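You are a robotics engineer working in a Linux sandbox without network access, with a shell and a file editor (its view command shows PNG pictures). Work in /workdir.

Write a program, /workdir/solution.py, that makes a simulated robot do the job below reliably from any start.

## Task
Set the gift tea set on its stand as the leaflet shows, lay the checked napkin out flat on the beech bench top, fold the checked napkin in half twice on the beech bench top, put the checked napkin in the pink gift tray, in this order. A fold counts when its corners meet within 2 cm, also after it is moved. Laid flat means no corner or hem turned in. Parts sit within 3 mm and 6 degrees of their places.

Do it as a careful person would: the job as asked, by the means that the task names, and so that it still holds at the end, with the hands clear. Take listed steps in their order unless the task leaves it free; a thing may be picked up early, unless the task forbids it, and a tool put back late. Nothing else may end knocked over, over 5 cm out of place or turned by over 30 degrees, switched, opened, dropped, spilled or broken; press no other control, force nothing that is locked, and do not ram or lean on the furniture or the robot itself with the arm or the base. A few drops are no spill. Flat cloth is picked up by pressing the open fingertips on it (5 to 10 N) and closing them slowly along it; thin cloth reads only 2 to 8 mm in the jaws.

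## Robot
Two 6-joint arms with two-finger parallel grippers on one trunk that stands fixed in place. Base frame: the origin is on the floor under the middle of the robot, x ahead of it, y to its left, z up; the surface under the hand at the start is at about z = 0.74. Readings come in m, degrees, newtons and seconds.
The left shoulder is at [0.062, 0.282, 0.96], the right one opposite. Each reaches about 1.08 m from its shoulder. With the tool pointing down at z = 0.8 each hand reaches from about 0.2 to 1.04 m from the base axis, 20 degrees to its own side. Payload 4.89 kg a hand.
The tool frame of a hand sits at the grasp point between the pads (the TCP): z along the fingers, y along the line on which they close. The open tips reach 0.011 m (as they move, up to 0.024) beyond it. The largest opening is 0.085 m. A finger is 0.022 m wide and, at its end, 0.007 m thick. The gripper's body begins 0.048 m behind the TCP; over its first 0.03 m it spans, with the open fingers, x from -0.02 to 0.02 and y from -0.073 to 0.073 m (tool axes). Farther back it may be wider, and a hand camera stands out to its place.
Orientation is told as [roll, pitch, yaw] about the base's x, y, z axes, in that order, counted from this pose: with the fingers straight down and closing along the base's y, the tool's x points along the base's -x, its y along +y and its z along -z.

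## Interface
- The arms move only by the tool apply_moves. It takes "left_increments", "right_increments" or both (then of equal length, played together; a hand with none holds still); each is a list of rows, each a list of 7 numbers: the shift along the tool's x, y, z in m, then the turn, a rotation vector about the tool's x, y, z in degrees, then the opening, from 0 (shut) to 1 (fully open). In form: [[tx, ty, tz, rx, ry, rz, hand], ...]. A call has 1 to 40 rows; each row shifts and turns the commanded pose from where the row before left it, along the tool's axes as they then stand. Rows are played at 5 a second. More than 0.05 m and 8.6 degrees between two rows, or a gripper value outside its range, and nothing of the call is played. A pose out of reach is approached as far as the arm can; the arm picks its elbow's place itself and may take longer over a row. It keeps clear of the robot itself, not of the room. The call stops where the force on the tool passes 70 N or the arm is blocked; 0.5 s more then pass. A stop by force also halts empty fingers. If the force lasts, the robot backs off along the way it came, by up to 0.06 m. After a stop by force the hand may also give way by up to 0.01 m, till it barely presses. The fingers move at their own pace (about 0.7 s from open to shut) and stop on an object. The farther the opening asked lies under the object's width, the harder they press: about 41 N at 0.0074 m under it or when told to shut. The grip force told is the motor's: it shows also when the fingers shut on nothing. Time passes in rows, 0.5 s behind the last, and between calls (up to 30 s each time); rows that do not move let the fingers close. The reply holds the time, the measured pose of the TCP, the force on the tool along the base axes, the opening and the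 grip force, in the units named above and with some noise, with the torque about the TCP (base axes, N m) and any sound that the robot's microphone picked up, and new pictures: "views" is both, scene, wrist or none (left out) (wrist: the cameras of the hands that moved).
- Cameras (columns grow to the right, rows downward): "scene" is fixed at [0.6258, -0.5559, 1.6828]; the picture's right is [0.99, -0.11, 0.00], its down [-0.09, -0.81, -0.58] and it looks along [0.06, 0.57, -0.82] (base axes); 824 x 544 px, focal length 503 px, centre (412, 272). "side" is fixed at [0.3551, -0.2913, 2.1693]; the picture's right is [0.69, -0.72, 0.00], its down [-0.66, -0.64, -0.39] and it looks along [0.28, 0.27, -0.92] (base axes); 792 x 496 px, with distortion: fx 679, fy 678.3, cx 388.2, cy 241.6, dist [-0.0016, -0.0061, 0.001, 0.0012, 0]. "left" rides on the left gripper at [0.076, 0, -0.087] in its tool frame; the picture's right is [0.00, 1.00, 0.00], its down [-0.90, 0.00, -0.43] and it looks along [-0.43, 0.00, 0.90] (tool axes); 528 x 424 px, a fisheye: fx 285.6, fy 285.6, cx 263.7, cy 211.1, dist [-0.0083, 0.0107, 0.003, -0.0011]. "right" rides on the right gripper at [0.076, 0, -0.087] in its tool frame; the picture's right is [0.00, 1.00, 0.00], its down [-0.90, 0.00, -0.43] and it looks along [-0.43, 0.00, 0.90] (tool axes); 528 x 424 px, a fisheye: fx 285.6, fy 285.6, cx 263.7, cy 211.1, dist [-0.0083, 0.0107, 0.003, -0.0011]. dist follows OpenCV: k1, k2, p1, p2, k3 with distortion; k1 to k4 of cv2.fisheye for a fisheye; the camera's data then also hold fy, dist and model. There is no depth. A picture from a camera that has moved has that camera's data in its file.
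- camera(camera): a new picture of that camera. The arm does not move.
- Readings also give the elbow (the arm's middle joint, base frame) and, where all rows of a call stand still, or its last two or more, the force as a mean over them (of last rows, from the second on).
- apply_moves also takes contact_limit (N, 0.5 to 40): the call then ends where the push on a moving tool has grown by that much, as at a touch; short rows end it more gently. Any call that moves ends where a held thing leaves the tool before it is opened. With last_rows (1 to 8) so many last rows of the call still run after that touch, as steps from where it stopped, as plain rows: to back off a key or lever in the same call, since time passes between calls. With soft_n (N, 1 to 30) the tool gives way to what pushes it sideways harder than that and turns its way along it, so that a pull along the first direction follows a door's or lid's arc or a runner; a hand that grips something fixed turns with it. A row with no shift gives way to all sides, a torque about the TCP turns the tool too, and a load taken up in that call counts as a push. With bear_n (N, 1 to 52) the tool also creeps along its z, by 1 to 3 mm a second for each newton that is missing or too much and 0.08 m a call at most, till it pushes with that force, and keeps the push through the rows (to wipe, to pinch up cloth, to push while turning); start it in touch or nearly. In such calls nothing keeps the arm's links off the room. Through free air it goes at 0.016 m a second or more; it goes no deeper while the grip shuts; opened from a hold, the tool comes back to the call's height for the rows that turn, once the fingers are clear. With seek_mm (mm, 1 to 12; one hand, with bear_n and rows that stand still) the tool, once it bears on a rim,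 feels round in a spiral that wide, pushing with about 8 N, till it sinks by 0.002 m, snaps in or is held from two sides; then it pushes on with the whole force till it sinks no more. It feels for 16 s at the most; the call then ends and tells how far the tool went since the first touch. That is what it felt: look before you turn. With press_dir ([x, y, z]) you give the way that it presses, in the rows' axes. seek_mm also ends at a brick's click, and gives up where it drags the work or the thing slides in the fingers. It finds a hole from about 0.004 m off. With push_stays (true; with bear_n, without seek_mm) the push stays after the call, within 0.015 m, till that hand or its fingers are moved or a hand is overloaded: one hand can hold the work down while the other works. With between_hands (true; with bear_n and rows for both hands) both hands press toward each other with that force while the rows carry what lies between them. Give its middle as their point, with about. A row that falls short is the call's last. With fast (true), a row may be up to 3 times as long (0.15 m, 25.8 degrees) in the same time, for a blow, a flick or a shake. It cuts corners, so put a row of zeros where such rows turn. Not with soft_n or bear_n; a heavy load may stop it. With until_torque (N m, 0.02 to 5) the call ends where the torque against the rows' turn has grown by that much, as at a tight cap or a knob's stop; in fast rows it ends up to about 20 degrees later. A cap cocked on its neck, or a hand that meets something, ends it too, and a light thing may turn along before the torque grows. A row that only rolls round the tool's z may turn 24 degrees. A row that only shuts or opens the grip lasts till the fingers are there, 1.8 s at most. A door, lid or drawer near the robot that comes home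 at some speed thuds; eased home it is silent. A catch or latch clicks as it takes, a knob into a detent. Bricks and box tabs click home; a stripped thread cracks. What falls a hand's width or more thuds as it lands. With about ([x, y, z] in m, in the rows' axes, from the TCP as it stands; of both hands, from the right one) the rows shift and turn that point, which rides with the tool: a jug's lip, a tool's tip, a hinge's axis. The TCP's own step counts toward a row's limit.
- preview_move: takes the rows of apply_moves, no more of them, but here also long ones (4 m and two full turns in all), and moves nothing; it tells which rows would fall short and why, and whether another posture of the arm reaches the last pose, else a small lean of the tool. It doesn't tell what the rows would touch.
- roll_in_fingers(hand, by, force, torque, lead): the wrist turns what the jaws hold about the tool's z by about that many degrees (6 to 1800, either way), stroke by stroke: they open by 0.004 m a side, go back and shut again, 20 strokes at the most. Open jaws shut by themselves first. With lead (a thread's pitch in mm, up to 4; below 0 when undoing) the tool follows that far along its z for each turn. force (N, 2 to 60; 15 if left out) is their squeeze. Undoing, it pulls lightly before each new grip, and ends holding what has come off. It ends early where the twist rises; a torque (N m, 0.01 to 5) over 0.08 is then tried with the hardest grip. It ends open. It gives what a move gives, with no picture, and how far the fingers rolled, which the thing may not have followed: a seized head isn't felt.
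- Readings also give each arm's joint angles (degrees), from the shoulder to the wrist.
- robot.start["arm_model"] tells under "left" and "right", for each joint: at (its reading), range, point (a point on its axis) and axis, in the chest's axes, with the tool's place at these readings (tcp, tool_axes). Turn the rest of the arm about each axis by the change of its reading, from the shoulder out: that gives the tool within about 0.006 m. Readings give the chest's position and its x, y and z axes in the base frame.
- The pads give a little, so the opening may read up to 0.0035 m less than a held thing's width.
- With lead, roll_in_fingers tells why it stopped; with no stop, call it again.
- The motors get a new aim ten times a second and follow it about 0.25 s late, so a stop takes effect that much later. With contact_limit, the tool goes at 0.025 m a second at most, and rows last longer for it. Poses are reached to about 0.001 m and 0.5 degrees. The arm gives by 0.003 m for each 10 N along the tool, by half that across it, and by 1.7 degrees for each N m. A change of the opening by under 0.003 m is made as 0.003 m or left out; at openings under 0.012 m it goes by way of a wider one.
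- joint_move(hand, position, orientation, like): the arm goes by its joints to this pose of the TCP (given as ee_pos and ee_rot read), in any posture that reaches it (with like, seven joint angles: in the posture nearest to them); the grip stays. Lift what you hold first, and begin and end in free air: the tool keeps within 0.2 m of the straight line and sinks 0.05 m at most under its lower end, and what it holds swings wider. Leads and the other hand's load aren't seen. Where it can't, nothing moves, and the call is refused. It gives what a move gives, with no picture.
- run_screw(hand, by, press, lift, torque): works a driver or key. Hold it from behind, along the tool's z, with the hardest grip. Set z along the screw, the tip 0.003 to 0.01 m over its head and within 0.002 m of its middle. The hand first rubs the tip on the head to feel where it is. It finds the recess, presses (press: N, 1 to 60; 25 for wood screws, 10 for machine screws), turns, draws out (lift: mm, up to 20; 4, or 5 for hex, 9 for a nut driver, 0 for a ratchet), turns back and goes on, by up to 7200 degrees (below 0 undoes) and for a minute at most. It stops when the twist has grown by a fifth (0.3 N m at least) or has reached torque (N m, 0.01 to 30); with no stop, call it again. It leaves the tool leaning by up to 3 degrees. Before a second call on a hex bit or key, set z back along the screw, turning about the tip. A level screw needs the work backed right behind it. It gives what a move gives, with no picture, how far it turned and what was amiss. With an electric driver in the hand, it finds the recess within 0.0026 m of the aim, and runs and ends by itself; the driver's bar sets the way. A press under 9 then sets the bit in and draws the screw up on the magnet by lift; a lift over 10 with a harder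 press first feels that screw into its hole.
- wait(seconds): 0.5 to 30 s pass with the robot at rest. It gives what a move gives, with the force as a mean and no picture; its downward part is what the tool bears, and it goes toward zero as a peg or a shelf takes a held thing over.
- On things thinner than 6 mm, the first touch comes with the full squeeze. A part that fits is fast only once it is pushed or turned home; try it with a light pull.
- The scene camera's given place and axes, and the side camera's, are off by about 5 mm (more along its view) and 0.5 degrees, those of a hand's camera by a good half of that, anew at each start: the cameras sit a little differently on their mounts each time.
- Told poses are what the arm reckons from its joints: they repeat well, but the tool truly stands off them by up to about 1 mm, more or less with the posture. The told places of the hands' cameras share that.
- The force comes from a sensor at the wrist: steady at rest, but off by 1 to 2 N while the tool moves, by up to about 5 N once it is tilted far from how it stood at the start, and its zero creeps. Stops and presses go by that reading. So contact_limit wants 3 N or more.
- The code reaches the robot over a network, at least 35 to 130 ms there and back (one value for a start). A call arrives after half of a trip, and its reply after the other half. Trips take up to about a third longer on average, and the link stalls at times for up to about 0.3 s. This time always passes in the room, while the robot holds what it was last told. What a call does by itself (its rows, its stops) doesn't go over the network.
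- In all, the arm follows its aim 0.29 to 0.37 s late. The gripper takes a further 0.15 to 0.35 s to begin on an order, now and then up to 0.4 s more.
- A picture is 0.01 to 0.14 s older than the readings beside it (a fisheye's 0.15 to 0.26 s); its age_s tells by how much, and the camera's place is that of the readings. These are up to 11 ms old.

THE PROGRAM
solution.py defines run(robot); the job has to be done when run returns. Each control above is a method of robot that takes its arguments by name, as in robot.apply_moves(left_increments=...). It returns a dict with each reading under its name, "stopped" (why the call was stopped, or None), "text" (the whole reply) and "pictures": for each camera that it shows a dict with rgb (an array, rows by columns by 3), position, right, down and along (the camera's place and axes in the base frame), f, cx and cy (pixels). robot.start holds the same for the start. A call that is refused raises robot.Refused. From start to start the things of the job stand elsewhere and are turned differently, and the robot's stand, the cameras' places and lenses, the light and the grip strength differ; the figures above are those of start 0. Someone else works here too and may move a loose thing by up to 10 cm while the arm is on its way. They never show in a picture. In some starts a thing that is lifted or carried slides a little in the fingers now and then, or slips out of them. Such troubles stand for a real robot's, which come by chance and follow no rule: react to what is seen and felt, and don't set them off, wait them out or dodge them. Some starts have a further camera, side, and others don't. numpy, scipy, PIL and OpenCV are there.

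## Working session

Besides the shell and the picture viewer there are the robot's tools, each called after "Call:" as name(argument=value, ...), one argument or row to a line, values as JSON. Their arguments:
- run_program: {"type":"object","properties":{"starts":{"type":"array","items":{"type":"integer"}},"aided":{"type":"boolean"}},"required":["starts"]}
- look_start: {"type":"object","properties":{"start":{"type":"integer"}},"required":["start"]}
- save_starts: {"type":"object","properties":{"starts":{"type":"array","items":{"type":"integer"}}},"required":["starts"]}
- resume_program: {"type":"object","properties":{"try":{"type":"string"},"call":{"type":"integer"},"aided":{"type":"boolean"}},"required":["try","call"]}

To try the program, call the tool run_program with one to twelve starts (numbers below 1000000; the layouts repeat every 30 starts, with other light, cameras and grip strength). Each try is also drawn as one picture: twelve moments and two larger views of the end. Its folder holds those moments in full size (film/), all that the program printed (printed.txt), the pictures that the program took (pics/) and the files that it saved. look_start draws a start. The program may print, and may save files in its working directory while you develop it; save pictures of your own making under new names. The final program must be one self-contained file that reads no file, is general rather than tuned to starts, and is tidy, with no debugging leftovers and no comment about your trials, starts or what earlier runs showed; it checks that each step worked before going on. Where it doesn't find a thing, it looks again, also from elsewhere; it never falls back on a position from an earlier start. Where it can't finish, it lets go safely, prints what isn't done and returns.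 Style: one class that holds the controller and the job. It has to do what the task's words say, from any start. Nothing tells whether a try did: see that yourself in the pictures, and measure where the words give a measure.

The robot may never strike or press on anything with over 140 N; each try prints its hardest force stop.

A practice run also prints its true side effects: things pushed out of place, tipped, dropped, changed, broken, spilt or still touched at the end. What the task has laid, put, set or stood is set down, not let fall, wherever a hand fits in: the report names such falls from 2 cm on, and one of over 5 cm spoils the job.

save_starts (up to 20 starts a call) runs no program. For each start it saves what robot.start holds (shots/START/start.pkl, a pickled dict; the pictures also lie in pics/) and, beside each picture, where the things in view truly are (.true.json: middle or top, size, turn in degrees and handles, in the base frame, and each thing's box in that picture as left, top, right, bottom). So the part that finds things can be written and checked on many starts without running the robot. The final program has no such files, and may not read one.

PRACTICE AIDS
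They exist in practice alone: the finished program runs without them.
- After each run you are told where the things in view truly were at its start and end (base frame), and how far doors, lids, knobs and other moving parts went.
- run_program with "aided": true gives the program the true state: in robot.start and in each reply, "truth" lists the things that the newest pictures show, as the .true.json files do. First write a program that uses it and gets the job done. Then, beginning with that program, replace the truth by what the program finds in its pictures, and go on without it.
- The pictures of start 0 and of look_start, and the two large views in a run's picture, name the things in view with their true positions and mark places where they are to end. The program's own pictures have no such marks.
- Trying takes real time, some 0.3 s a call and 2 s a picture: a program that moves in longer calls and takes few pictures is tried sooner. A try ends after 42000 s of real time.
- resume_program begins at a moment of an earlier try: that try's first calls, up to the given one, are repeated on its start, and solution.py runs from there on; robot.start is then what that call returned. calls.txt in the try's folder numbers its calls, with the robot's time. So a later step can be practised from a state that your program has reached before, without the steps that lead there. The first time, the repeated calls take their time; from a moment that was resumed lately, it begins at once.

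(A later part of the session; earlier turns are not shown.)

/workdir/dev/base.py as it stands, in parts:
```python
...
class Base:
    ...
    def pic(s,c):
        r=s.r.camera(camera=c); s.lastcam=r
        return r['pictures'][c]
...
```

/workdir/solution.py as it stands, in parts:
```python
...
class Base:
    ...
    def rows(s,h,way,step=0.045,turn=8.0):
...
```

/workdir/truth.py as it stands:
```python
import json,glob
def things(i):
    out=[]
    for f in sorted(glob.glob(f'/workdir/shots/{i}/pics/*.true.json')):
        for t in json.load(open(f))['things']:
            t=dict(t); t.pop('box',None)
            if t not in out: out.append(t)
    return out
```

View /workdir/v/a.png

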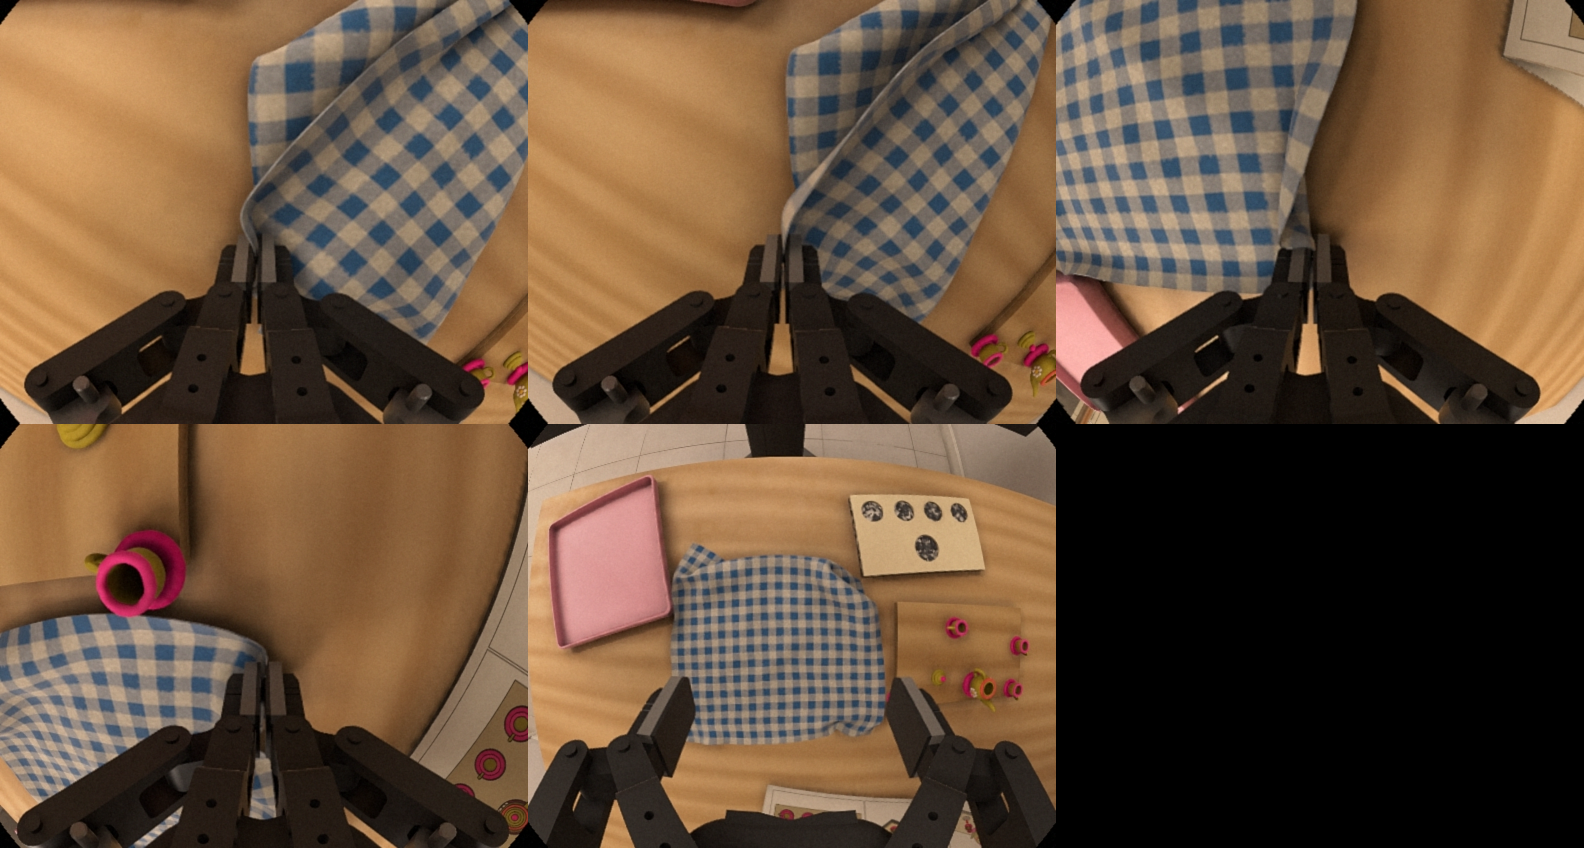

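View /workdir/v/b.png

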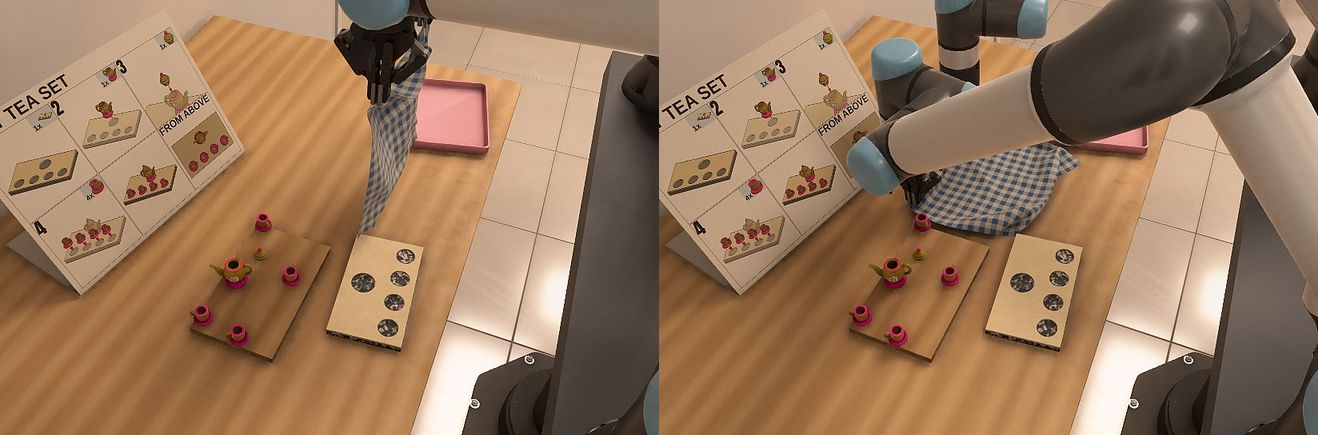

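```bash
cd /workdir; cat > dev/cam.py <<'E'
import numpy as np, cv2, json
def project(pic,P):
    A=np.array([pic['right'],pic['down'],pic['along']]); q=(np.asarray(P,float)-pic['position'])@A.T
    x,y,z=q[...,0],q[...,1],q[...,2]
    if pic.get('model')=='fisheye':
        r=np.hypot(x,y)+1e-12; t=np.arctan2(r,z); k=pic['dist']; t2=t*t
        s=t*(1+t2*(k[0]+t2*(k[1]+t2*(k[2]+t2*k[3]))))/r; u,v=x*s,y*s
    else:
        u,v=x/z,y/z
        if 'dist' in pic:
            k=pic['dist']; r2=u*u+v*v; s=1+r2*(k[0]+r2*(k[1]+r2*k[4]))
            u,v=u*s+2*k[2]*u*v+k[3]*(r2+2*u*u),v*s+k[2]*(r2+2*v*v)+2*k[3]*u*v
    return np.stack([pic['cx']+pic['f']*u,pic['cy']+pic.get('fy',pic['f'])*v],-1)
def ortho(pic,lo,hi,res,z=0.741,img=None):
    X,Y=np.meshgrid(np.arange(lo[0],hi[0],res),np.arange(lo[1],hi[1],res),indexing='ij')
    uv=project(pic,np.stack([X,Y,np.full_like(X,z)],-1)).astype(np.float32)
    return cv2.remap(pic['rgb'] if img is None else img,uv[...,0],uv[...,1],cv2.INTER_LINEAR)
def load(f):
    f=f[:-4] if f.endswith('.png') else f
    p=json.load(open(f+'.json'))
    for k in ('position','right','down','along','dist'):
        if k in p: p[k]=np.array(p[k])
    p['rgb']=cv2.imread(f+'.png')[...,::-1].copy(); return p
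E
python3 - <<'E'
import sys; sys.path.insert(0,'dev')
from cam import *
from truth import *
np.set_printoptions(precision=2,suppress=True)
import pickle
for i in range(0,40):
    s=pickle.load(open(f'shots/{i}/start.pkl','rb')); out=f'{i:2d} '
    for c in ('left','right'):
        p=s['pictures'][c]; im=p['rgb'].astype(float)+1
        T={t['name']:t for t in things(i)}
        def col(P):
            u,v=project(p,P).round().astype(int)
            if not(3<u<520 and 3<v<420): return np.zeros(3)
            x=im[v-1:v+2,u-1:u+2].reshape(-1,3).mean(0); return np.array([x[0],x[1]/x[0],x[2]/x[0]])
        sub=im[60:250,100:430].reshape(-1,3); g=sub[:,1]/sub[:,0]; b=sub[:,2]/sub[:,0]; w=(b<0.55)&(g>0.55)&(g<0.8)
        out+=f' | wood {np.median(sub[w,0]):.0f} {np.median(g[w]):.2f} {np.median(b[w]):.2f}'
        if c=='left':
            st=T['tea set stand']; a=np.radians(st['yaw']); out+=' stand '+str(col([st['centre'][0]+0.06*np.cos(a)-0.02*np.sin(a),st['centre'][1]+0.06*np.sin(a)+0.02*np.cos(a),0.754]))
        else: out+=' tray '+str(col(T['tray']['top']))
    if i%2==0 or i>30: print(out)
E
```

```text
 0  | wood 192 0.74 0.49 stand [231.11   0.85   0.65] | wood 188 0.73 0.48 tray [225.44   0.8    0.79]
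 2  | wood 150 0.72 0.45 stand [0. 0. 0.] | wood 184 0.73 0.45 tray [234.44   0.66   0.64]
 4  | wood 155 0.71 0.43 stand [0. 0. 0.] | wood 151 0.74 0.47 tray [169.89   0.64   0.63]
 6  | wood 164 0.72 0.44 stand [225.89   0.84   0.62] | wood 193 0.73 0.45 tray [231.89   0.69   0.66]
 8  | wood 188 0.71 0.44 stand [246.33   0.83   0.63] | wood 225 0.70 0.44 tray [254.44   0.71   0.68]
10  | wood 192 0.69 0.42 stand [255.78   0.83   0.61] | wood 210 0.72 0.45 tray [256.     0.65   0.64]
12  | wood 169 0.73 0.47 stand [0. 0. 0.] | wood 192 0.74 0.47 tray [248.22   0.68   0.66]
14  | wood 164 0.70 0.44 stand [220.44   0.81   0.61] | wood 206 0.69 0.45 tray [254.33   0.69   0.69]
16  | wood 159 0.70 0.42 stand [0. 0. 0.] | wood 217 0.72 0.46 tray [252.78   0.65   0.63]
18  | wood 172 0.70 0.42 stand [234.44   0.81   0.59] | wood 197 0.73 0.46 tray [253.78   0.67   0.66]
20  | wood 143 0.71 0.44 stand [184.67   0.83   0.6 ] | wood 205 0.75 0.49 tray [254.89   0.67   0.68]
22  | wood 206 0.75 0.50 stand [255.89   0.98   0.8 ] | wood 214 0.76 0.50 tray [254.89   0.75   0.76]
24  | wood 150 0.74 0.48 stand [197.67   0.85   0.65] | wood 212 0.74 0.49 tray [255.44   0.84   0.81]
26  | wood 164 0.71 0.43 stand [0. 0. 0.] | wood 210 0.70 0.44 tray [255.22   0.69   0.66]
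28  | wood 148 0.72 0.45 stand [0. 0. 0.] | wood 199 0.72 0.46 tray [246.11   0.65   0.64]
30  | wood 175 0.75 0.47 stand [207.     0.84   0.63] | wood 168 0.74 0.47 tray [207.44   0.66   0.65]
31  | wood 188 0.76 0.46 stand [255.78   1.     0.98] | wood 216 0.76 0.48 tray [255.11   0.76   0.75]
32  | wood 200 0.73 0.45 stand [0. 0. 0.] | wood 182 0.76 0.48 tray [225.33   0.7    0.68]
33  | wood 135 0.73 0.47 stand [0. 0. 0.] | wood 169 0.76 0.52 tray [212.78   0.67   0.71]
34  | wood 159 0.73 0.48 stand [209.89   0.85   0.66] | wood 182 0.68 0.43 tray [198.44   0.6    0.57]
35  | wood 167 0.74 0.48 stand [191.78   0.83   0.62] | wood 195 0.71 0.46 tray [236.11   0.62   0.62]
36  | wood 161 0.69 0.42 stand [227.78   0.8    0.59] | wood 184 0.75 0.50 tray [238.78   0.69   0.71]
37  | wood 191 0.73 0.49 stand [236.56   0.83   0.65] | wood 229 0.70 0.45 tray [255.44   0.7    0.68]
38  | wood 220 0.74 0.48 stand [255.11   1.     0.89] | wood 194 0.76 0.50 tray [244.44   0.7    0.71]
39  | wood 159 0.72 0.47 stand [0. 0. 0.] | wood 214 0.72 0.47 tray [255.33   0.67   0.67]
```

```bash
cd /workdir; cat > dev/base2.py <<'E'
import numpy as np, cv2, time, pickle
from scipy.spatial.transform import Rotation as Rot
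T0=time.time()
R0 = np.diag([-1.0, 1.0, -1.0])
SIDE={'left':1,'right':-1}
def rpy(r=0,p=0,y=0): return Rot.from_euler('xyz',[r,p,y],degrees=True).as_matrix()@R0
def turn(axis,deg): return Rot.from_rotvec(np.array(axis,float)/np.linalg.norm(axis)*np.radians(deg)).as_matrix()
def unit(v): v=np.array(v,float); return v/np.linalg.norm(v)
def ik(h,p,R):
    side=SIDE[h]
    z=R[:,2]; w=p-0.242*z-np.array([0.06,0.42*side,0.96])
    r=np.hypot(w[0],w[1])
    pan=np.arctan2(w[1],w[0])+side*np.arcsin(0.134/r)
    e=np.array([np.cos(pan),np.sin(pan),0]); n=np.array([-e[1],e[0],0])
    a5=np.cross(z,n); s=np.linalg.norm(a5); a5=a5/s
    u=w@e-0.1*(a5@e); v=w[2]-0.1*a5[2]
    d=np.hypot(u,v); c=(d*d-0.425**2-0.392**2)/(2*0.425*0.392)
    if c>0.98: return None
    el=np.arccos(c); sh=np.arctan2(u,v)-np.arctan2(0.392*np.sin(el),0.425+0.392*np.cos(el))
    return np.degrees([-side*pan,sh,el,sh+el+np.arctan2(a5[2],a5@e),np.arccos(-side*(z@n)),side*np.arctan2(-R[:,1]@a5,-R[:,0]@a5)])
def W(p=None,R=None,g=None,n=1): return (p,R,g,n)
class Base:
    def __init__(s, robot):
        s.r=robot; s.last=robot.start
        s.grip={h: (min(1.0,s.last[h+'_opening']/0.085) if s.last[h+'_opening']>0.008 else 0.0) for h in SIDE}
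    def pose(s,h):
        return np.array(s.last[h+'_ee_pos'],float), rpy(*s.last[h+'_ee_rot'])
    def split(s,h,p,R,p1,R1):
        c=np.cross(R[:,2],R1[:,2]); sw=c/(np.linalg.norm(c)+1e-12)*np.arctan2(np.linalg.norm(c),R[:,2]@R1[:,2])
        D=(Rot.from_rotvec(sw).as_matrix()@R).T@R1; tw=np.arctan2(D[1,0],D[0,0])
        q0,q1=ik(h,p,R),ik(h,p1,R1)
        if q1 is None or q0 is None: print('OUT OF REACH',h,p1); return sw,tw
        want=-SIDE[h]*np.radians(q1[5]-q0[5])
        if abs(q1[5])>174: print('WRIST LIMIT',h,q1)
        return sw,tw+2*np.pi*np.round((want-tw)/(2*np.pi))
    def move(s,step=0.045,deg=8.0,**kw):
        ways={h:kw.pop(h) for h in SIDE if h in kw}
        cur={h:(*s.pose(h),s.grip[h]) for h in ways}; rows={h:[] for h in ways}
        for k in range(max(map(len,ways.values()))):
            n=1; seg={}
            for h in ways:
                p,R,g=cur[h]; p1,R1,g1,m=ways[h][k] if k<len(ways[h]) else W()
                p1=p if p1 is None else np.array(p1,float); R1=R if R1 is None else R1; g1=g if g1 is None else g1
                sw,tw=s.split(h,p,R,p1,R1)
                n=max(n,m,int(np.ceil(np.linalg.norm(p1-p)/step)),int(np.ceil(np.degrees(np.hypot(np.linalg.norm(sw),tw))/deg)))
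                seg[h]=(p,R,g,p1,g1,sw,tw); cur[h]=(p1,R1,g1)
            for h,(p,R,g,p1,g1,sw,tw) in seg.items():
                Rk=R
                for i in range(1,n+1):
                    Rn=Rot.from_rotvec(sw*i/n).as_matrix()@R@Rot.from_rotvec([0,0,tw*i/n]).as_matrix()
                    rows[h].append([float(x) for x in [*(Rk.T@((p1-p)/n)),*Rot.from_matrix(Rk.T@Rn).as_rotvec(degrees=True),g1 if i==n else g+(g1-g)*i/n]]); Rk=Rn
        for i in range(0,len(rows[h]),40):
            s.last=s.r.apply_moves(**{h+'_increments':rows[h][i:i+40] for h in ways},**kw)
            if s.last['stopped']:
                if 'as much as was asked' not in s.last['stopped']: print('stopped',s.last['stopped'])
                break
        for h in cur:
            s.grip[h]=cur[h][2]
            if not kw and np.linalg.norm(s.pose(h)[0]-cur[h][0])>0.006: print('SHORT',h,cur[h][0],s.pose(h)[0],s.last['text'].split('time_s')[0][:300])
        return s.last
    def go(s,h,*way,**kw): return s.move(**{h:list(way)},**kw)
    def pic(s,c):
        s.cam=s.r.camera(camera=c); return s.cam['pictures'][c]
    def say(s,h,tag=''):
        r=s.last; print(tag,h,r['time_s'],r[h+'_ee_pos'],r[h+'_ee_rot'],'F',r[h+'_contact_force'],'open',r[h+'_opening'],r[h+'_gripper_force'],'real',round(time.time()-T0))
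    def nap(s,cam='scene'):
        s.p=s.pic(cam)
        t=[t for t in s.cam['truth'] if t['name']=='checked napkin']
        if t: print('NAP',t[0]['own_corners'],t[0]['lies_open'],t[0]['top_z']); return np.array(t[0]['own_corners'])
    def pinch(s,h,xy,R,g=0.55,force=7):
        z=np.array([0,0,1.]); p=np.array([xy[0],xy[1],0.74])-R[:,2]*0.0215
        s.go(h,W(p+0.07*z,R,g),W(p+0.008*z))
        s.go(h,W(p-0.01*z),step=0.004,contact_limit=3)
        s.go(h,W(n=2),W(g=0.12,n=int((g-0.12)/0.1)),W(g=0.0),bear_n=force); s.say(h,'shut')
def along(d,sign=1):
    # tool y along +-d
    return rpy(0,0,np.degrees(np.arctan2(-d[0]*sign,d[1]*sign)))
def clothmask(im):
    f=cv2.GaussianBlur(im.astype(np.float32),(0,0),0.8)+1; b=f[...,2]/f[...,0]
    blue=(b>1.15)&(f[...,2]>30)
    near=cv2.dilate(blue.astype(np.uint8),np.ones((35,35),np.uint8))>0
    return (b>0.62)&near&(f.max(-1)>45)
E
cat > dev/e6.py <<'E'
def best(h,xy,d):
    return min((along(d,s) for s in (1,-1)),key=lambda R:abs(ik(h,np.array([*xy,0.77]),R)[5]))
def exposure(pic,c):
    m=clothmask(ortho(pic,c[:2]-0.05,c[:2]+0.05,0.001)); X,Y=np.meshgrid(np.arange(m.shape[0])-50,np.arange(m.shape[1])-50,indexing='ij')
    disc=X*X+Y*Y<22**2; 
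    return m[disc].mean(),unit([X[disc&m].mean(),Y[disc&m].mean()])
def run(robot):
    b=Base(robot); T={t['name']:t for t in robot.start['truth']}
    edge=T['beech bench top']['top'][0]-0.39
    ymax=T['beech bench top']['top'][1]-0.015; y=ymax-0.17
    c=np.array(T['checked napkin']['centre'])
    b.go('left',W([c[0]+0.03,c[1],0.97],rpy(0,25,0))); C=b.nap('left')
    f,d=exposure(b.p,C[3]); print(f,d)
    xy=C[3][:2]+0.020*d; b.pinch('left',xy,best('left',xy,d))
    for yaw in (0,90,-90,45,-45,135):
        x0=edge+0.06
        b.go('left',W(b.pose('left')[0]+[0,0,0.1]),W([x0+0.2,y,1.0]),W([x0+0.28,y,1.16],rpy(0,0,yaw)),W([x0+0.26,y,1.10]),W([x0+0.2,y,0.99]),W([x0+0.08,y,0.84]),W([x0+0.02,y,0.78]),W([x0,y,0.775]),step=0.04)
        b.say('left','kite')
        b.go('right',W([x0+0.30,y-0.03,0.98],rpy(0,35,0))); C=b.nap('right')
        opts=[(exposure(b.p,C[k])[0],k) for k in (0,2) if C[k][2]<0.746]; print(opts)
        if opts and min(opts)[0]<0.33: break
        b.go('right',W([0.55,-0.35,1.05],rpy(0,0,0)))
    else: return
    k=min(opts)[1]; f,d=exposure(b.p,C[k]); xy=C[k][:2]+0.02*d; R=best('right',xy,d); b.pinch('right',xy,R)
    hem=np.array([*(C[3]-C[k])[:2],0]); Rr=rpy(0,0,-90 if hem@R[:,0]>0 else 90)
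    pl,pr=b.pose('left')[0],b.pose('right')[0]
    h=0.122
    b.move(left=[W(pl+[0,0,0.08]),W([edge+0.12,y+0.1,1.08],rpy(0,0,-90)),W([edge-0.04,y+h,1.08])],right=[W(pr+[-0.01,0,0.08]),W([edge+0.2,y-0.1,1.08],Rr),W([edge-0.04,y-h,1.08])],step=0.035)
    b.say('left'); b.say('right'); b.nap()
    P=[(-0.04,0.96),(0.03,0.93),(0.14,0.86),(0.24,0.79),(0.30,0.772),(0.32,0.770)]
    b.move(left=[W([edge+x,y+h,z]) for x,z in P],right=[W([edge+x,y-h,z]) for x,z in P],step=0.02)
    b.say('left'); b.say('right'); b.pic('left'); b.pic('right')
    x=edge+0.32
    b.move(left=[W(g=0.3),W([x+0.01,y+h,0.83]),W([x-0.12,y,0.98],rpy(0,25,0),1)],right=[W(g=0.3),W([x+0.01,y-h,0.83]),W([0.55,-0.38,1.0],rpy(0,0,0),1)],step=0.04)
    b.nap('left')
E
cat dev/base2.py dev/cam.py dev/e6.py > solution.py; python3 - <<'E'
import sys; sys.path.insert(0,'dev')
from base2 import *
for h in SIDE: print(h,[ik(h,np.array([0.5,0.2*SIDE[h],0.9]),rpy()@turn([0,0,1],a))[5] for a in (0,30)])
E
```

```text
left [np.float64(10.758293337448517), np.float64(-19.24170666255148)]
right [np.float64(10.758293337448517), np.float64(40.75829333744851)]
```

Call:
run_program(
  starts=[2,14,18,8],
  aided=true,
)

```text
start 2: the program ran to its end; ended at 64 s after 23 calls; force stops 0; side effects: none; picture: runs/012_start2/film.png
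truly, at the start (base frame, m): tea set stand middle [0.374, 0.34, 0.747], turned 99.0 degrees; gift teapot middle [0.643, 0.269, 0.777], turned -91.0 degrees; coiled teapot lid middle [0.614, 0.198, 0.759], turned -86.0 degrees; gift teacup middle [0.528, 0.294, 0.764], turned 89.0 degrees; gift teacup middle [0.592, 0.355, 0.764], turned -99.0 degrees; gift teacup middle [0.544, 0.217, 0.764], turned -86.0 degrees; gift teacup middle [0.569, 0.121, 0.758], turned 29.0 degrees; checked napkin middle [0.611, -0.058, 0.757], its own corners [[0.561, -0.061, 0.741], [0.651, -0.089, 0.741], [0.717, -0.043, 0.741], [0.518, 0.034, 0.741]], 31% lying open; beech bench top top [0.68, 0.145, 0.74], turned -90.0 degrees; tray top [0.445, -0.334, 0.744], turned -85.0 degrees; board of tea things middle [0.578, 0.248, 0.746], turned -86.0 degrees; pink gift tray middle [0.445, -0.334, 0.751], turned -85.0 degrees; tea set leaflet middle [0.867, 0.093, 0.873], turned -80.0 degrees
truly, at the end (base frame, m): tea set stand middle [0.374, 0.34, 0.747], turned 99.0 degrees; gift teapot middle [0.643, 0.269, 0.777], turned -91.0 degrees; coiled teapot lid middle [0.614, 0.198, 0.759], turned -86.0 degrees; gift teacup middle [0.528, 0.294, 0.764], turned 89.0 degrees; gift teacup middle [0.592, 0.355, 0.764], turned -99.0 degrees; gift teacup middle [0.544, 0.217, 0.764], turned -86.0 degrees; gift teacup middle [0.569, 0.121, 0.758], turned 29.0 degrees; checked napkin middle [0.486, -0.02, 0.749], its own corners [[0.574, 0.003, 0.756], [0.56, -0.011, 0.741], [0.52, -0.071, 0.741], [0.36, -0.013, 0.758]], 35% lying open; beech bench top top [0.68, 0.145, 0.74], turned -90.0 degrees; tray top [0.445, -0.334, 0.744], turned -85.0 degrees; pink gift tray middle [0.445, -0.334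, 0.751], turned -85.0 degrees; board of tea things middle [0.578, 0.248, 0.746], turned -86.0 degrees; tea set leaflet middle [0.867, 0.093, 0.873], turned -80.0 degrees
NAP [[0.561, -0.061, 0.741], [0.651, -0.089, 0.741], [0.717, -0.043, 0.741], [0.518, 0.034, 0.741]] 0.31 0.794
0.33377395902181095 [ 0.96994489 -0.2433247 ]
shut left 17.9 [0.5379, 0.0281, 0.7658] [-0.2, -0.1, -104.0] F [0.8, -0.3, 6.7] open 0.0024 11.6 real 39
kite left 25.8 [0.3488, -0.0394, 0.7709] [-0.1, 0.1, -0.2] F [0.3, -0.3, 1.0] open 0.0024 11.7 real 61
NAP [[0.537, -0.08, 0.742], [0.616, 0.006, 0.741], [0.482, -0.027, 0.741], [0.348, -0.04, 0.746]] 0.31 0.784
solution.py:8: RuntimeWarning: invalid value encountered in divide
  def unit(v): v=np.array(v,float); return v/np.linalg.norm(v)
[(np.float64(0.5499008592200926), 0), (np.float64(1.0), 2)]
kite left 38.5 [0.3502, -0.0402, 0.7745] [-0.3, -0.2, 90.2] F [0.1, -0.5, 0.6] open 0.0024 11.7 real 104
NAP [[0.561, -0.003, 0.744], [0.53, -0.025, 0.741], [0.53, -0.075, 0.743], [0.35, -0.038, 0.749]] 0.32 0.782
[(np.float64(0.22868473231989425), 0), (np.float64(1.0), 2)]
shut right 53.9 [0.5426, -0.0086, 0.766] [-0.1, -0.2, 105.0] F [-1.8, -0.5, 9.0] open 0.0018 14.1 real 175
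SHORT left [0.25  0.082 1.08 ] [ 0.3497 -0.0401  0.8282] 
SHORT right [ 0.25  -0.162  1.08 ] [ 0.536  -0.0085  0.8124] 
 left 55.9 [0.3497, -0.0401, 0.8282] [-0.2, -0.2, 90.2] F [0.3, -0.2, 0.0] open 0.0024 11.2 real 184
 right 55.9 [0.536, -0.0085, 0.8124] [0.0, -0.2, 105.0] F [0.2, -0.1, -0.1] open 0.0018 14.5 real 184
NAP [[0.533, 0.001, 0.801], [0.546, -0.015, 0.741], [0.528, -0.077, 0.741], [0.35, -0.038, 0.803]] 0.29 0.818
SHORT left [0.61  0.082 0.77 ] [ 0.364  -0.0334  0.8331] 
SHORT right [ 0.61  -0.162  0.77 ] [ 0.5562 -0.008   0.8099] 
 left 57.9 [0.364, -0.0334, 0.8331] [-0.2, -0.2, 90.2] F [0.2, 0.0, 0.0] open 0.0024 11.3 real 194
 right 57.9 [0.5562, -0.008, 0.8099] [0.1, -0.2, 105.0] F [-0.3, 0.5, -0.3] open 0.0018 14.2 real 194
NAP [[0.574, 0.003, 0.756], [0.56, -0.011, 0.741], [0.52, -0.071, 0.741], [0.36, -0.013, 0.758]] 0.35 0.774

start 14: the program ran to its end; ended at 53 s after 18 calls; force stops 0; side effects: none; picture: runs/012_start14/film.png
truly, at the start (base frame, m): tea set stand middle [0.451, 0.361, 0.747], turned -94.0 degrees; gift teapot middle [0.616, 0.373, 0.777], turned -64.0 degrees; coiled teapot lid middle [0.652, 0.293, 0.759], turned -90.0 degrees; gift teacup middle [0.558, 0.474, 0.756], turned 46.0 degrees; gift teacup middle [0.672, 0.244, 0.764], turned 33.0 degrees; gift teacup middle [0.538, 0.298, 0.758], turned -44.0 degrees; gift teacup middle [0.638, 0.474, 0.756], turned 50.0 degrees; checked napkin middle [0.566, 0.039, 0.757], its own corners [[0.507, 0.049, 0.741], [0.598, 0.01, 0.743], [0.658, 0.002, 0.741], [0.49, 0.145, 0.741]], 32% lying open; beech bench top top [0.73, 0.245, 0.74], turned -90.0 degrees; tray top [0.541, -0.222, 0.744], turned -89.0 degrees; pink gift tray middle [0.541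, -0.222, 0.751], turned -89.0 degrees; board of tea things middle [0.62, 0.345, 0.746], turned -90.0 degrees
truly, at the end (base frame, m): tea set stand middle [0.451, 0.361, 0.747], turned -94.0 degrees; gift teapot middle [0.616, 0.373, 0.777], turned -64.0 degrees; coiled teapot lid middle [0.652, 0.293, 0.759], turned -90.0 degrees; gift teacup middle [0.558, 0.474, 0.756], turned 46.0 degrees; gift teacup middle [0.672, 0.244, 0.764], turned 33.0 degrees; gift teacup middle [0.538, 0.298, 0.758], turned -44.0 degrees; gift teacup middle [0.638, 0.474, 0.756], turned 50.0 degrees; checked napkin middle [0.55, 0.07, 0.741], its own corners [[0.414, 0.23, 0.741], [0.399, -0.063, 0.753], [0.684, -0.077, 0.741], [0.673, 0.179, 0.741]], 97% lying open; beech bench top top [0.73, 0.245, 0.74], turned -90.0 degrees; tray top [0.541, -0.222, 0.744], turned -89.0 degrees; pink gift tray middle [0.541, -0.222, 0.751], turned -89.0 degrees; board of tea things middle [0.62, 0.345, 0.746], turned -90.0 degrees
NAP [[0.507, 0.049, 0.741], [0.598, 0.01, 0.743], [0.658, 0.002, 0.741], [0.49, 0.145, 0.741]] 0.32 0.794
0.24917382683410444 [ 0.64422141 -0.76483905]
shut left 16.0 [0.5034, 0.1292, 0.7653] [0.0, 0.1, 40.1] F [-0.1, -0.9, 7.0] open 0.0023 5.9 real 31
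kite left 22.4 [0.3988, 0.06, 0.7714] [0.0, -0.3, -0.1] F [0.2, 0.1, 0.5] open 0.0023 5.6 real 51
OUT OF REACH right [0.7  0.03 0.98]
SHORT right [0.7  0.03 0.98] [0.6872 0.0068 0.9834] 
NAP [[0.565, 0.102, 0.741], [0.676, 0.008, 0.741], [0.621, 0.156, 0.741], [0.402, 0.061, 0.746]] 0.45 0.781
solution.py:8: RuntimeWarning: invalid value encountered in divide
  def unit(v): v=np.array(v,float); return v/np.linalg.norm(v)
[(np.float64(1.0), 0), (np.float64(0.13218770654329148), 2)]
OUT OF REACH right [0.61105182 0.13864968 0.8315    ]
shut right 37.0 [0.611, 0.1388, 0.7651] [0.1, 0.3, -29.6] F [0.4, 1.4, 7.2] open 0.002 9.9 real 97
 left 42.1 [0.2994, 0.1821, 1.0796] [0.1, -0.3, -89.9] F [0.1, -1.2, -0.8] open 0.0023 5.7 real 117
 right 42.1 [0.2983, -0.0606, 1.0768] [0.1, -0.3, -90.0] F [0.8, 1.5, 0.1] open 0.0017 9.6 real 117
NAP [[0.291, 0.215, 0.801], [0.246, -0.067, 0.805], [0.299, -0.064, 1.058], [0.3, 0.178, 1.054]] 0.15 1.074
 left 48.9 [0.6598, 0.1823, 0.77] [0.0, -0.3, -89.9] F [-0.4, -1.0, 0.2] open 0.0023 5.5 real 144
 right 48.9 [0.6607, -0.061, 0.7705] [-0.1, -0.3, -90.0] F [0.2, 2.3, 0.9] open 0.0017 9.8 real 144
NAP [[0.414, 0.23, 0.741], [0.399, -0.063, 0.753], [0.684, -0.077, 0.741], [0.673, 0.179, 0.741]] 0.97 0.753

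start 18: the program ran to its end; ended at 58 s after 30 calls; force stops 0; side effects: ts napkin is still touched; picture: runs/012_start18/film.png
truly, at the start (base frame, m): tea set stand middle [0.493, 0.326, 0.747], turned -82.0 degrees; gift teapot middle [0.702, 0.278, 0.777], turned -90.0 degrees; coiled teapot lid middle [0.702, 0.193, 0.759], turned -90.0 degrees; gift teacup middle [0.621, 0.348, 0.764], turned -49.0 degrees; gift teacup middle [0.634, 0.275, 0.764], turned -90.0 degrees; gift teacup middle [0.767, 0.34, 0.753], turned 87.0 degrees; gift teacup middle [0.606, 0.174, 0.764], turned -117.0 degrees; checked napkin middle [0.615, -0.024, 0.757], its own corners [[0.556, -0.03, 0.742], [0.649, -0.085, 0.741], [0.736, -0.026, 0.741], [0.523, 0.063, 0.741]], 34% lying open; beech bench top top [0.78, 0.145, 0.74], turned -90.0 degrees; tray top [0.563, -0.322, 0.744], turned -87.0 degrees; board of tea things middle [0.67, 0.245, 0.746], turned -90.0 degrees; pink gift tray middle [0.563, -0.322, 0.751], turned -87.0 degrees; tea set leaflet middle [0.95, 0.21, 0.873], turned -96.0 degrees
truly, at the end (base frame, m): tea set stand middle [0.493, 0.326, 0.747], turned -82.0 degrees; gift teapot middle [0.702, 0.278, 0.777], turned -90.0 degrees; coiled teapot lid middle [0.702, 0.193, 0.759], turned -90.0 degrees; gift teacup middle [0.621, 0.348, 0.764], turned -49.0 degrees; gift teacup middle [0.634, 0.275, 0.764], turned -90.0 degrees; gift teacup middle [0.767, 0.34, 0.753], turned 87.0 degrees; gift teacup middle [0.606, 0.174, 0.764], turned -117.0 degrees; checked napkin middle [0.733, -0.006, 0.933], its own corners [[0.747, 0.035, 0.886], [0.722, -0.057, 0.749], [0.795, -0.044, 0.86], [0.749, -0.007, 1.114]], 15% lying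 open; beech bench top top [0.78, 0.145, 0.74], turned -90.0 degrees; tray top [0.563, -0.322, 0.744], turned -87.0 degrees; pink gift tray middle [0.563, -0.322, 0.751], turned -87.0 degrees; tea set leaflet middle [0.95, 0.21, 0.873], turned -96.0 degrees
RT right [ 0.75 -0.07  0.98] [ 0.731  -0.095   0.9879] 
NAP [[0.712, 0.001, 0.897], [0.699, -0.072, 0.758], [0.807, -0.039, 0.874], [0.726, -0.039, 1.125]] 0.14 1.142
[]
OUT OF REACH right [ 0.55 -0.35  1.05]
OUT OF REACH left [ 0.723  -0.0395  1.2482]
OUT OF REACH left [ 0.65 -0.04  1.  ]
OUT OF REACH left [ 0.73 -0.04  1.16]
OUT OF REACH left [ 0.71 -0.04  1.1 ]
SHORT left [ 0.45  -0.04   0.775] [ 0.7222 -0.0378  1.1521] 
kite left 33.1 [0.7222, -0.0378, 1.1521] [-0.2, -0.3, 4.0] F [0.3, -0.4, -0.6] open 0.0019 14.5 real 79
OUT OF REACH right [ 0.75 -0.07  0.98]
SHORT right [ 0.75 -0.07  0.98] [ 0.7314 -0.0948  0.9854] 
NAP [[0.715, 0.011, 0.902], [0.71, -0.085, 0.764], [0.798, -0.055, 0.879], [0.725, -0.038, 1.129]] 0.14 1.146
[]
OUT OF REACH right [ 0.55 -0.35  1.05]
OUT OF REACH left [ 0.7222 -0.0385  1.2518]
OUT OF REACH left [ 0.65 -0.04  1.  ]
OUT OF REACH left [ 0.73 -0.04  1.16]
OUT OF REACH left [ 0.71 -0.04  1.1 ]
SHORT left [ 0.45  -0.04   0.775] [ 0.7212 -0.038   1.1555] 
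kite left 39.3 [0.7212, -0.038, 1.1555] [-0.3, -0.5, 4.1] F [-0.1, -0.3, -0.2] open 0.0019 14.4 real 95
OUT OF REACH right [ 0.75 -0.07  0.98]
SHORT right [ 0.75 -0.07  0.98] [ 0.7313 -0.0954  0.9867] 
NAP [[0.707, 0.008, 0.904], [0.708, -0.075, 0.764], [0.78, -0.059, 0.882], [0.724, -0.037, 1.132]] 0.14 1.149
[]
OUT OF REACH right [ 0.55 -0.35  1.05]
OUT OF REACH left [ 0.7215 -0.0377  1.2559]
OUT OF REACH left [ 0.65 -0.04  1.  ]
OUT OF REACH left [ 0.73 -0.04  1.16]
OUT OF REACH left [ 0.71 -0.04  1.1 ]
SHORT left [ 0.45  -0.04   0.775] [ 0.7204 -0.0371  1.159 ] 
kite left 45.6 [0.7204, -0.0371, 1.159] [-0.4, -0.6, 4.1] F [0.2, 0.0, -0.6] open 0.0019 14.6 real 118
OUT OF REACH right [ 0.75 -0.07  0.98]
SHORT right [ 0.75 -0.07  0.98] [ 0.7311 -0.0954  0.9853] 
NAP [[0.716, 0.006, 0.907], [0.701, -0.086, 0.77], [0.808, -0.047, 0.887], [0.724, -0.036, 1.136]] 0.15 1.153
[]
OUT OF REACH right [ 0.55 -0.35  1.05]
OUT OF REACH left [ 0.7206 -0.0374  1.2591]
OUT OF REACH left [ 0.65 -0.04  1.  ]
OUT OF REACH left [ 0.73 -0.04  1.16]
OUT OF REACH left [ 0.71 -0.04  1.1 ]
SHORT left [ 0.45  -0.04   0.775] [ 0.7466 -0.0066  1.1379] 
kite left 53.0 [0.7466, -0.0066, 1.1379] [-0.6, -0.7, 4.1] F [0.1, 0.2, -0.2] open 0.0019 14.9 real 144
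OUT OF REACH right [ 0.75 -0.07  0.98]
SHORT right [ 0.75 -0.07  0.98] [ 0.7319 -0.0957  0.9865] 
NAP [[0.748, 0.028, 0.885], [0.718, -0.065, 0.75], [0.784, -0.054, 0.861], [0.749, -0.007, 1.114]] 0.14 1.132
[]
OUT OF REACH right [ 0.55 -0.35  1.05]

start 8: the program ran to its end; ended at 43 s after 19 calls; force stops 0; side effects: none; picture: runs/012_start8/film.png
truly, at the start (base frame, m): tea set stand middle [0.513, 0.282, 0.747], turned -96.0 degrees; gift teapot middle [0.724, 0.485, 0.757], turned -6.0 degrees; coiled teapot lid middle [0.702, 0.293, 0.759], turned -90.0 degrees; gift teacup middle [0.716, 0.381, 0.764], turned 172.0 degrees; gift teacup middle [0.733, 0.2, 0.752], turned 6.0 degrees; gift teacup middle [0.634, 0.317, 0.764], turned -90.0 degrees; gift teacup middle [0.606, 0.456, 0.764], turned -9.0 degrees; checked napkin middle [0.615, 0.037, 0.76], its own corners [[0.546, 0.025, 0.741], [0.652, -0.023, 0.763], [0.72, 0.058, 0.741], [0.566, 0.134, 0.741]], 24% lying open; beech bench top top [0.78, 0.245, 0.74], turned -90.0 degrees; tray top [0.541, -0.208, 0.744], turned -109.0 degrees; pink gift tray middle [0.541, -0.208, 0.751], turned -109.0 degrees; board of tea things middle [0.67, 0.345, 0.746], turned -90.0 degrees
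truly, at the end (base frame, m): tea set stand middle [0.513, 0.282, 0.747], turned -96.0 degrees; gift teapot middle [0.724, 0.485, 0.757], turned -6.0 degrees; coiled teapot lid middle [0.702, 0.293, 0.759], turned -90.0 degrees; gift teacup middle [0.716, 0.381, 0.764], turned 172.0 degrees; gift teacup middle [0.733, 0.2, 0.752], turned 6.0 degrees; gift teacup middle [0.634, 0.317, 0.764], turned -90.0 degrees; gift teacup middle [0.606, 0.456, 0.764], turned -9.0 degrees; checked napkin middle [0.553, 0.049, 0.748], its own corners [[0.597, 0.019, 0.742], [0.719, -0.019, 0.742], [0.655, 0.124, 0.755], [0.395, 0.119, 0.741]], 53% lying open; beech bench top top [0.78, 0.245, 0.74], turned -90.0 degrees; tray top [0.541, -0.208, 0.744], turned -109.0 degrees; pink gift tray middle [0.541, -0.208, 0.751], turned -109.0 degrees; board of tea things middle [0.67, 0.345, 0.746], turned -90.0 degrees; tea set leaflet middle [0.964, 0.15, 0.873], turned -104.0 degrees
NAP [[0.546, 0.025, 0.741], [0.652, -0.023, 0.763], [0.72, 0.058, 0.741], [0.566, 0.134, 0.741]] 0.24 0.805
0.24454725710508923 [ 0.90256911 -0.43054501]
shut left 13.0 [0.5846, 0.1254, 0.7659] [0.0, -0.1, 64.8] F [1.6, 1.4, 6.8] open 0.0023 28.7 real 22
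kite left 20.2 [0.4487, 0.0606, 0.7723] [0.0, 0.1, -0.1] F [0.3, 0.4, -0.6] open 0.0023 28.8 real 47
OUT OF REACH right [0.75 0.03 0.98]
SHORT right [0.75 0.03 0.98] [ 0.7063 -0.0103  0.9929] 
NAP [[0.619, 0.029, 0.749], [0.706, 0.048, 0.742], [0.663, 0.118, 0.741], [0.448, 0.062, 0.748]] 0.37 0.786
[(np.float64(0.15267680105750164), 2)]
OUT OF REACH right [0.64406929 0.111548   0.8315    ]
shut right 32.8 [0.6438, 0.1123, 0.7655] [0.3, -0.1, 108.3] F [-2.1, -0.6, 6.9] open 0.0103 26.8 real 93
SHORT left [0.35  0.182 1.08 ] [0.4517 0.0639 0.8608] 
SHORT right [ 0.35  -0.062  1.08 ] [0.6323 0.1061 0.8487] 
 left 34.4 [0.4517, 0.0639, 0.8608] [0.0, 0.3, -3.2] F [0.1, 0.8, 0.4] open 0.0023 28.7 real 101
 right 34.4 [0.6323, 0.1061, 0.8487] [0.0, -0.2, 107.8] F [-0.5, 0.2, -0.4] open 0.0099 26.6 real 101
NAP [[0.604, 0.02, 0.749], [0.721, 0.003, 0.742], [0.636, 0.114, 0.821], [0.451, 0.065, 0.836]] 0.39 0.848
SHORT left [0.71  0.182 0.77 ] [0.4656 0.0706 0.8645] 
SHORT right [ 0.71  -0.062  0.77 ] [0.6522 0.1054 0.8458] 
 left 36.6 [0.4656, 0.0706, 0.8645] [0.0, 0.3, -3.2] F [0.6, 0.1, 1.2] open 0.0023 28.9 real 111
 right 36.6 [0.6522, 0.1054, 0.8458] [0.0, -0.2, 107.8] F [-0.6, 0.1, 0.1] open 0.0099 26.8 real 111
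NAP [[0.597, 0.019, 0.742], [0.719, -0.019, 0.742], [0.655, 0.124, 0.755], [0.395, 0.119, 0.741]] 0.53 0.771
```

```bash
cd /workdir; python3 - <<'E'
import sys,glob; sys.path.insert(0,'dev')
from cam import *
f=sorted(glob.glob('runs/012_start14/pics/*_left.png'))[-1]
p=load(f); o=ortho(p,(0.33,-0.15),(0.75,0.29),0.0005)
W=np.zeros((848,880+528,3),np.uint8); W[:o.shape[0],:o.shape[1]]=o; W[:424,880:]=load(sorted(glob.glob('runs/012_start14/pics/*_left.png'))[-2])['rgb'];W[424:,880:]=load(sorted(glob.glob('runs/012_start14/pics/*_right.png'))[-1])['rgb']
cv2.imwrite('v/a.png',W[...,::-1])
E
cat runs/012_start14/calls.txt | tr '\n' ';'
```

```text
1 3.4 s apply_moves;2 3.5 s camera;3 6.7 s apply_moves;4 8.1 s apply_moves;5 16.0 s apply_moves;6 22.4 s apply_moves;7 24.5 s apply_moves;8 24.5 s camera;9 26.9 s apply_moves;10 28.4 s apply_moves;11 37.0 s apply_moves;12 42.1 s apply_moves;13 42.2 s camera;14 48.9 s apply_moves;15 49.0 s camera;16 49.0 s camera;17 53.3 s apply_moves;18 53.4 s camera;
```

View /workdir/v/a.png

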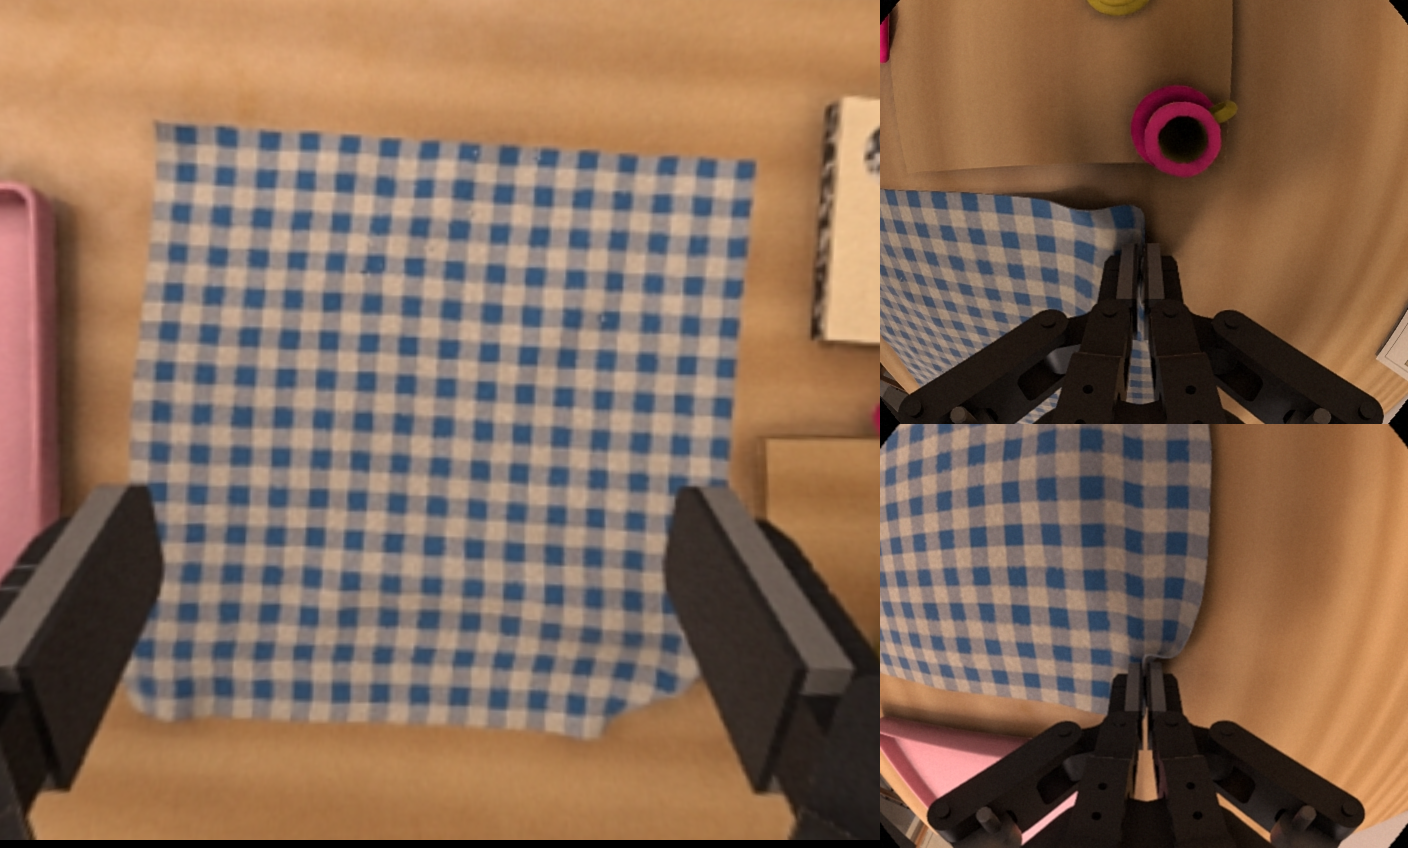

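```bash
cd /workdir; cat > dev/e7.py <<'E'
Z=np.array([0,0,1.])
def tool(inward,h,lean=0,cam=None):
    # closing along the horizontal direction inward; camera on the side of cam; fingers pointing inward by lean
    d=unit([inward[0],inward[1],0]); x=np.cross(d,-Z)
    if x[:2]@np.array(cam)<0: x=-x
    R=np.column_stack([x,np.cross(-Z,x),-Z])
    return turn(np.cross(-Z,d),lean)@R
def at(xy,z,R): return np.array([xy[0],xy[1],z])-0.024*R[:,2]
def pinch2(b,pl,Rl,pr,Rr,g=0.55):
    b.move(left=[W(at(pl,0.81,Rl),Rl,g),W(at(pl,0.742,Rl))],right=[W(at(pr,0.81,Rr),Rr,g),W(at(pr,0.742,Rr))])
    w=[W(n=4),W(g=0.12,n=4),W(g=0.0)]
    b.move(left=w,right=w,bear_n=7); b.say('left'); b.say('right')
def run(robot):
    b=Base(robot); edge=0.34; y=0.055
    C=np.array([[0.414, 0.23, 0.741], [0.399, -0.063, 0.753], [0.684, -0.077, 0.741], [0.673, 0.179, 0.741]])
    u=unit(C[0,:2]-C[1,:2]); v=np.array([u[1],-u[0]])
    dl,dr=unit(v-u),unit(v+u)
    pinch2(b,C[0,:2]+0.02*dl,tool(dl,'left',0,u),C[1,:2]+0.02*dr,tool(dr,'right',0,-u))
    h=0.132
    def both(x,z,ang,lean,g=None,dy=0):
        a=np.radians(ang); Rl=tool([np.cos(a),-np.sin(a)],'left',lean,(0,1)); Rr=tool([np.cos(a),np.sin(a)],'right',lean,(0,-1))
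        return W(at((x,y+h+dy),z,Rl),Rl,g),W(at((x,y-h-dy),z,Rr),Rr,g)
    def play(P,**k):
        ws=[both(*p) for p in P]; b.move(left=[w[0] for w in ws],right=[w[1] for w in ws],**k)
    play([(0.43,0.80,30,0),(0.47,1.07,0,0),(edge-0.04,1.07,0,0)],step=0.04); b.say('left'); b.say('right'); b.nap()
    play([(edge-0.04,0.94,180,0),(edge+0.03,0.91,180,0),(edge+0.14,0.84,180,10),(edge+0.24,0.775,165,30),(edge+0.31,0.752,135,45),(edge+0.33,0.750,135,45)],step=0.025)
    b.say('left'); b.say('right'); b.pic('left'); b.pic('right')
    play([(edge+0.33,0.755,135,45,0.14),(edge+0.355,0.76,135,45,0.14,0.025),(edge+0.355,0.83,135,30,0.14,0.025)],step=0.02)
    b.move(left=[W([edge+0.2,y,1.0],rpy(0,25,0),1)],right=[W([0.55,-0.38,1.0],rpy(0,0,0),1)])
    b.nap('left')
E
cat dev/base2.py dev/cam.py dev/e7.py > solution.py
```

```text
(no output)
```

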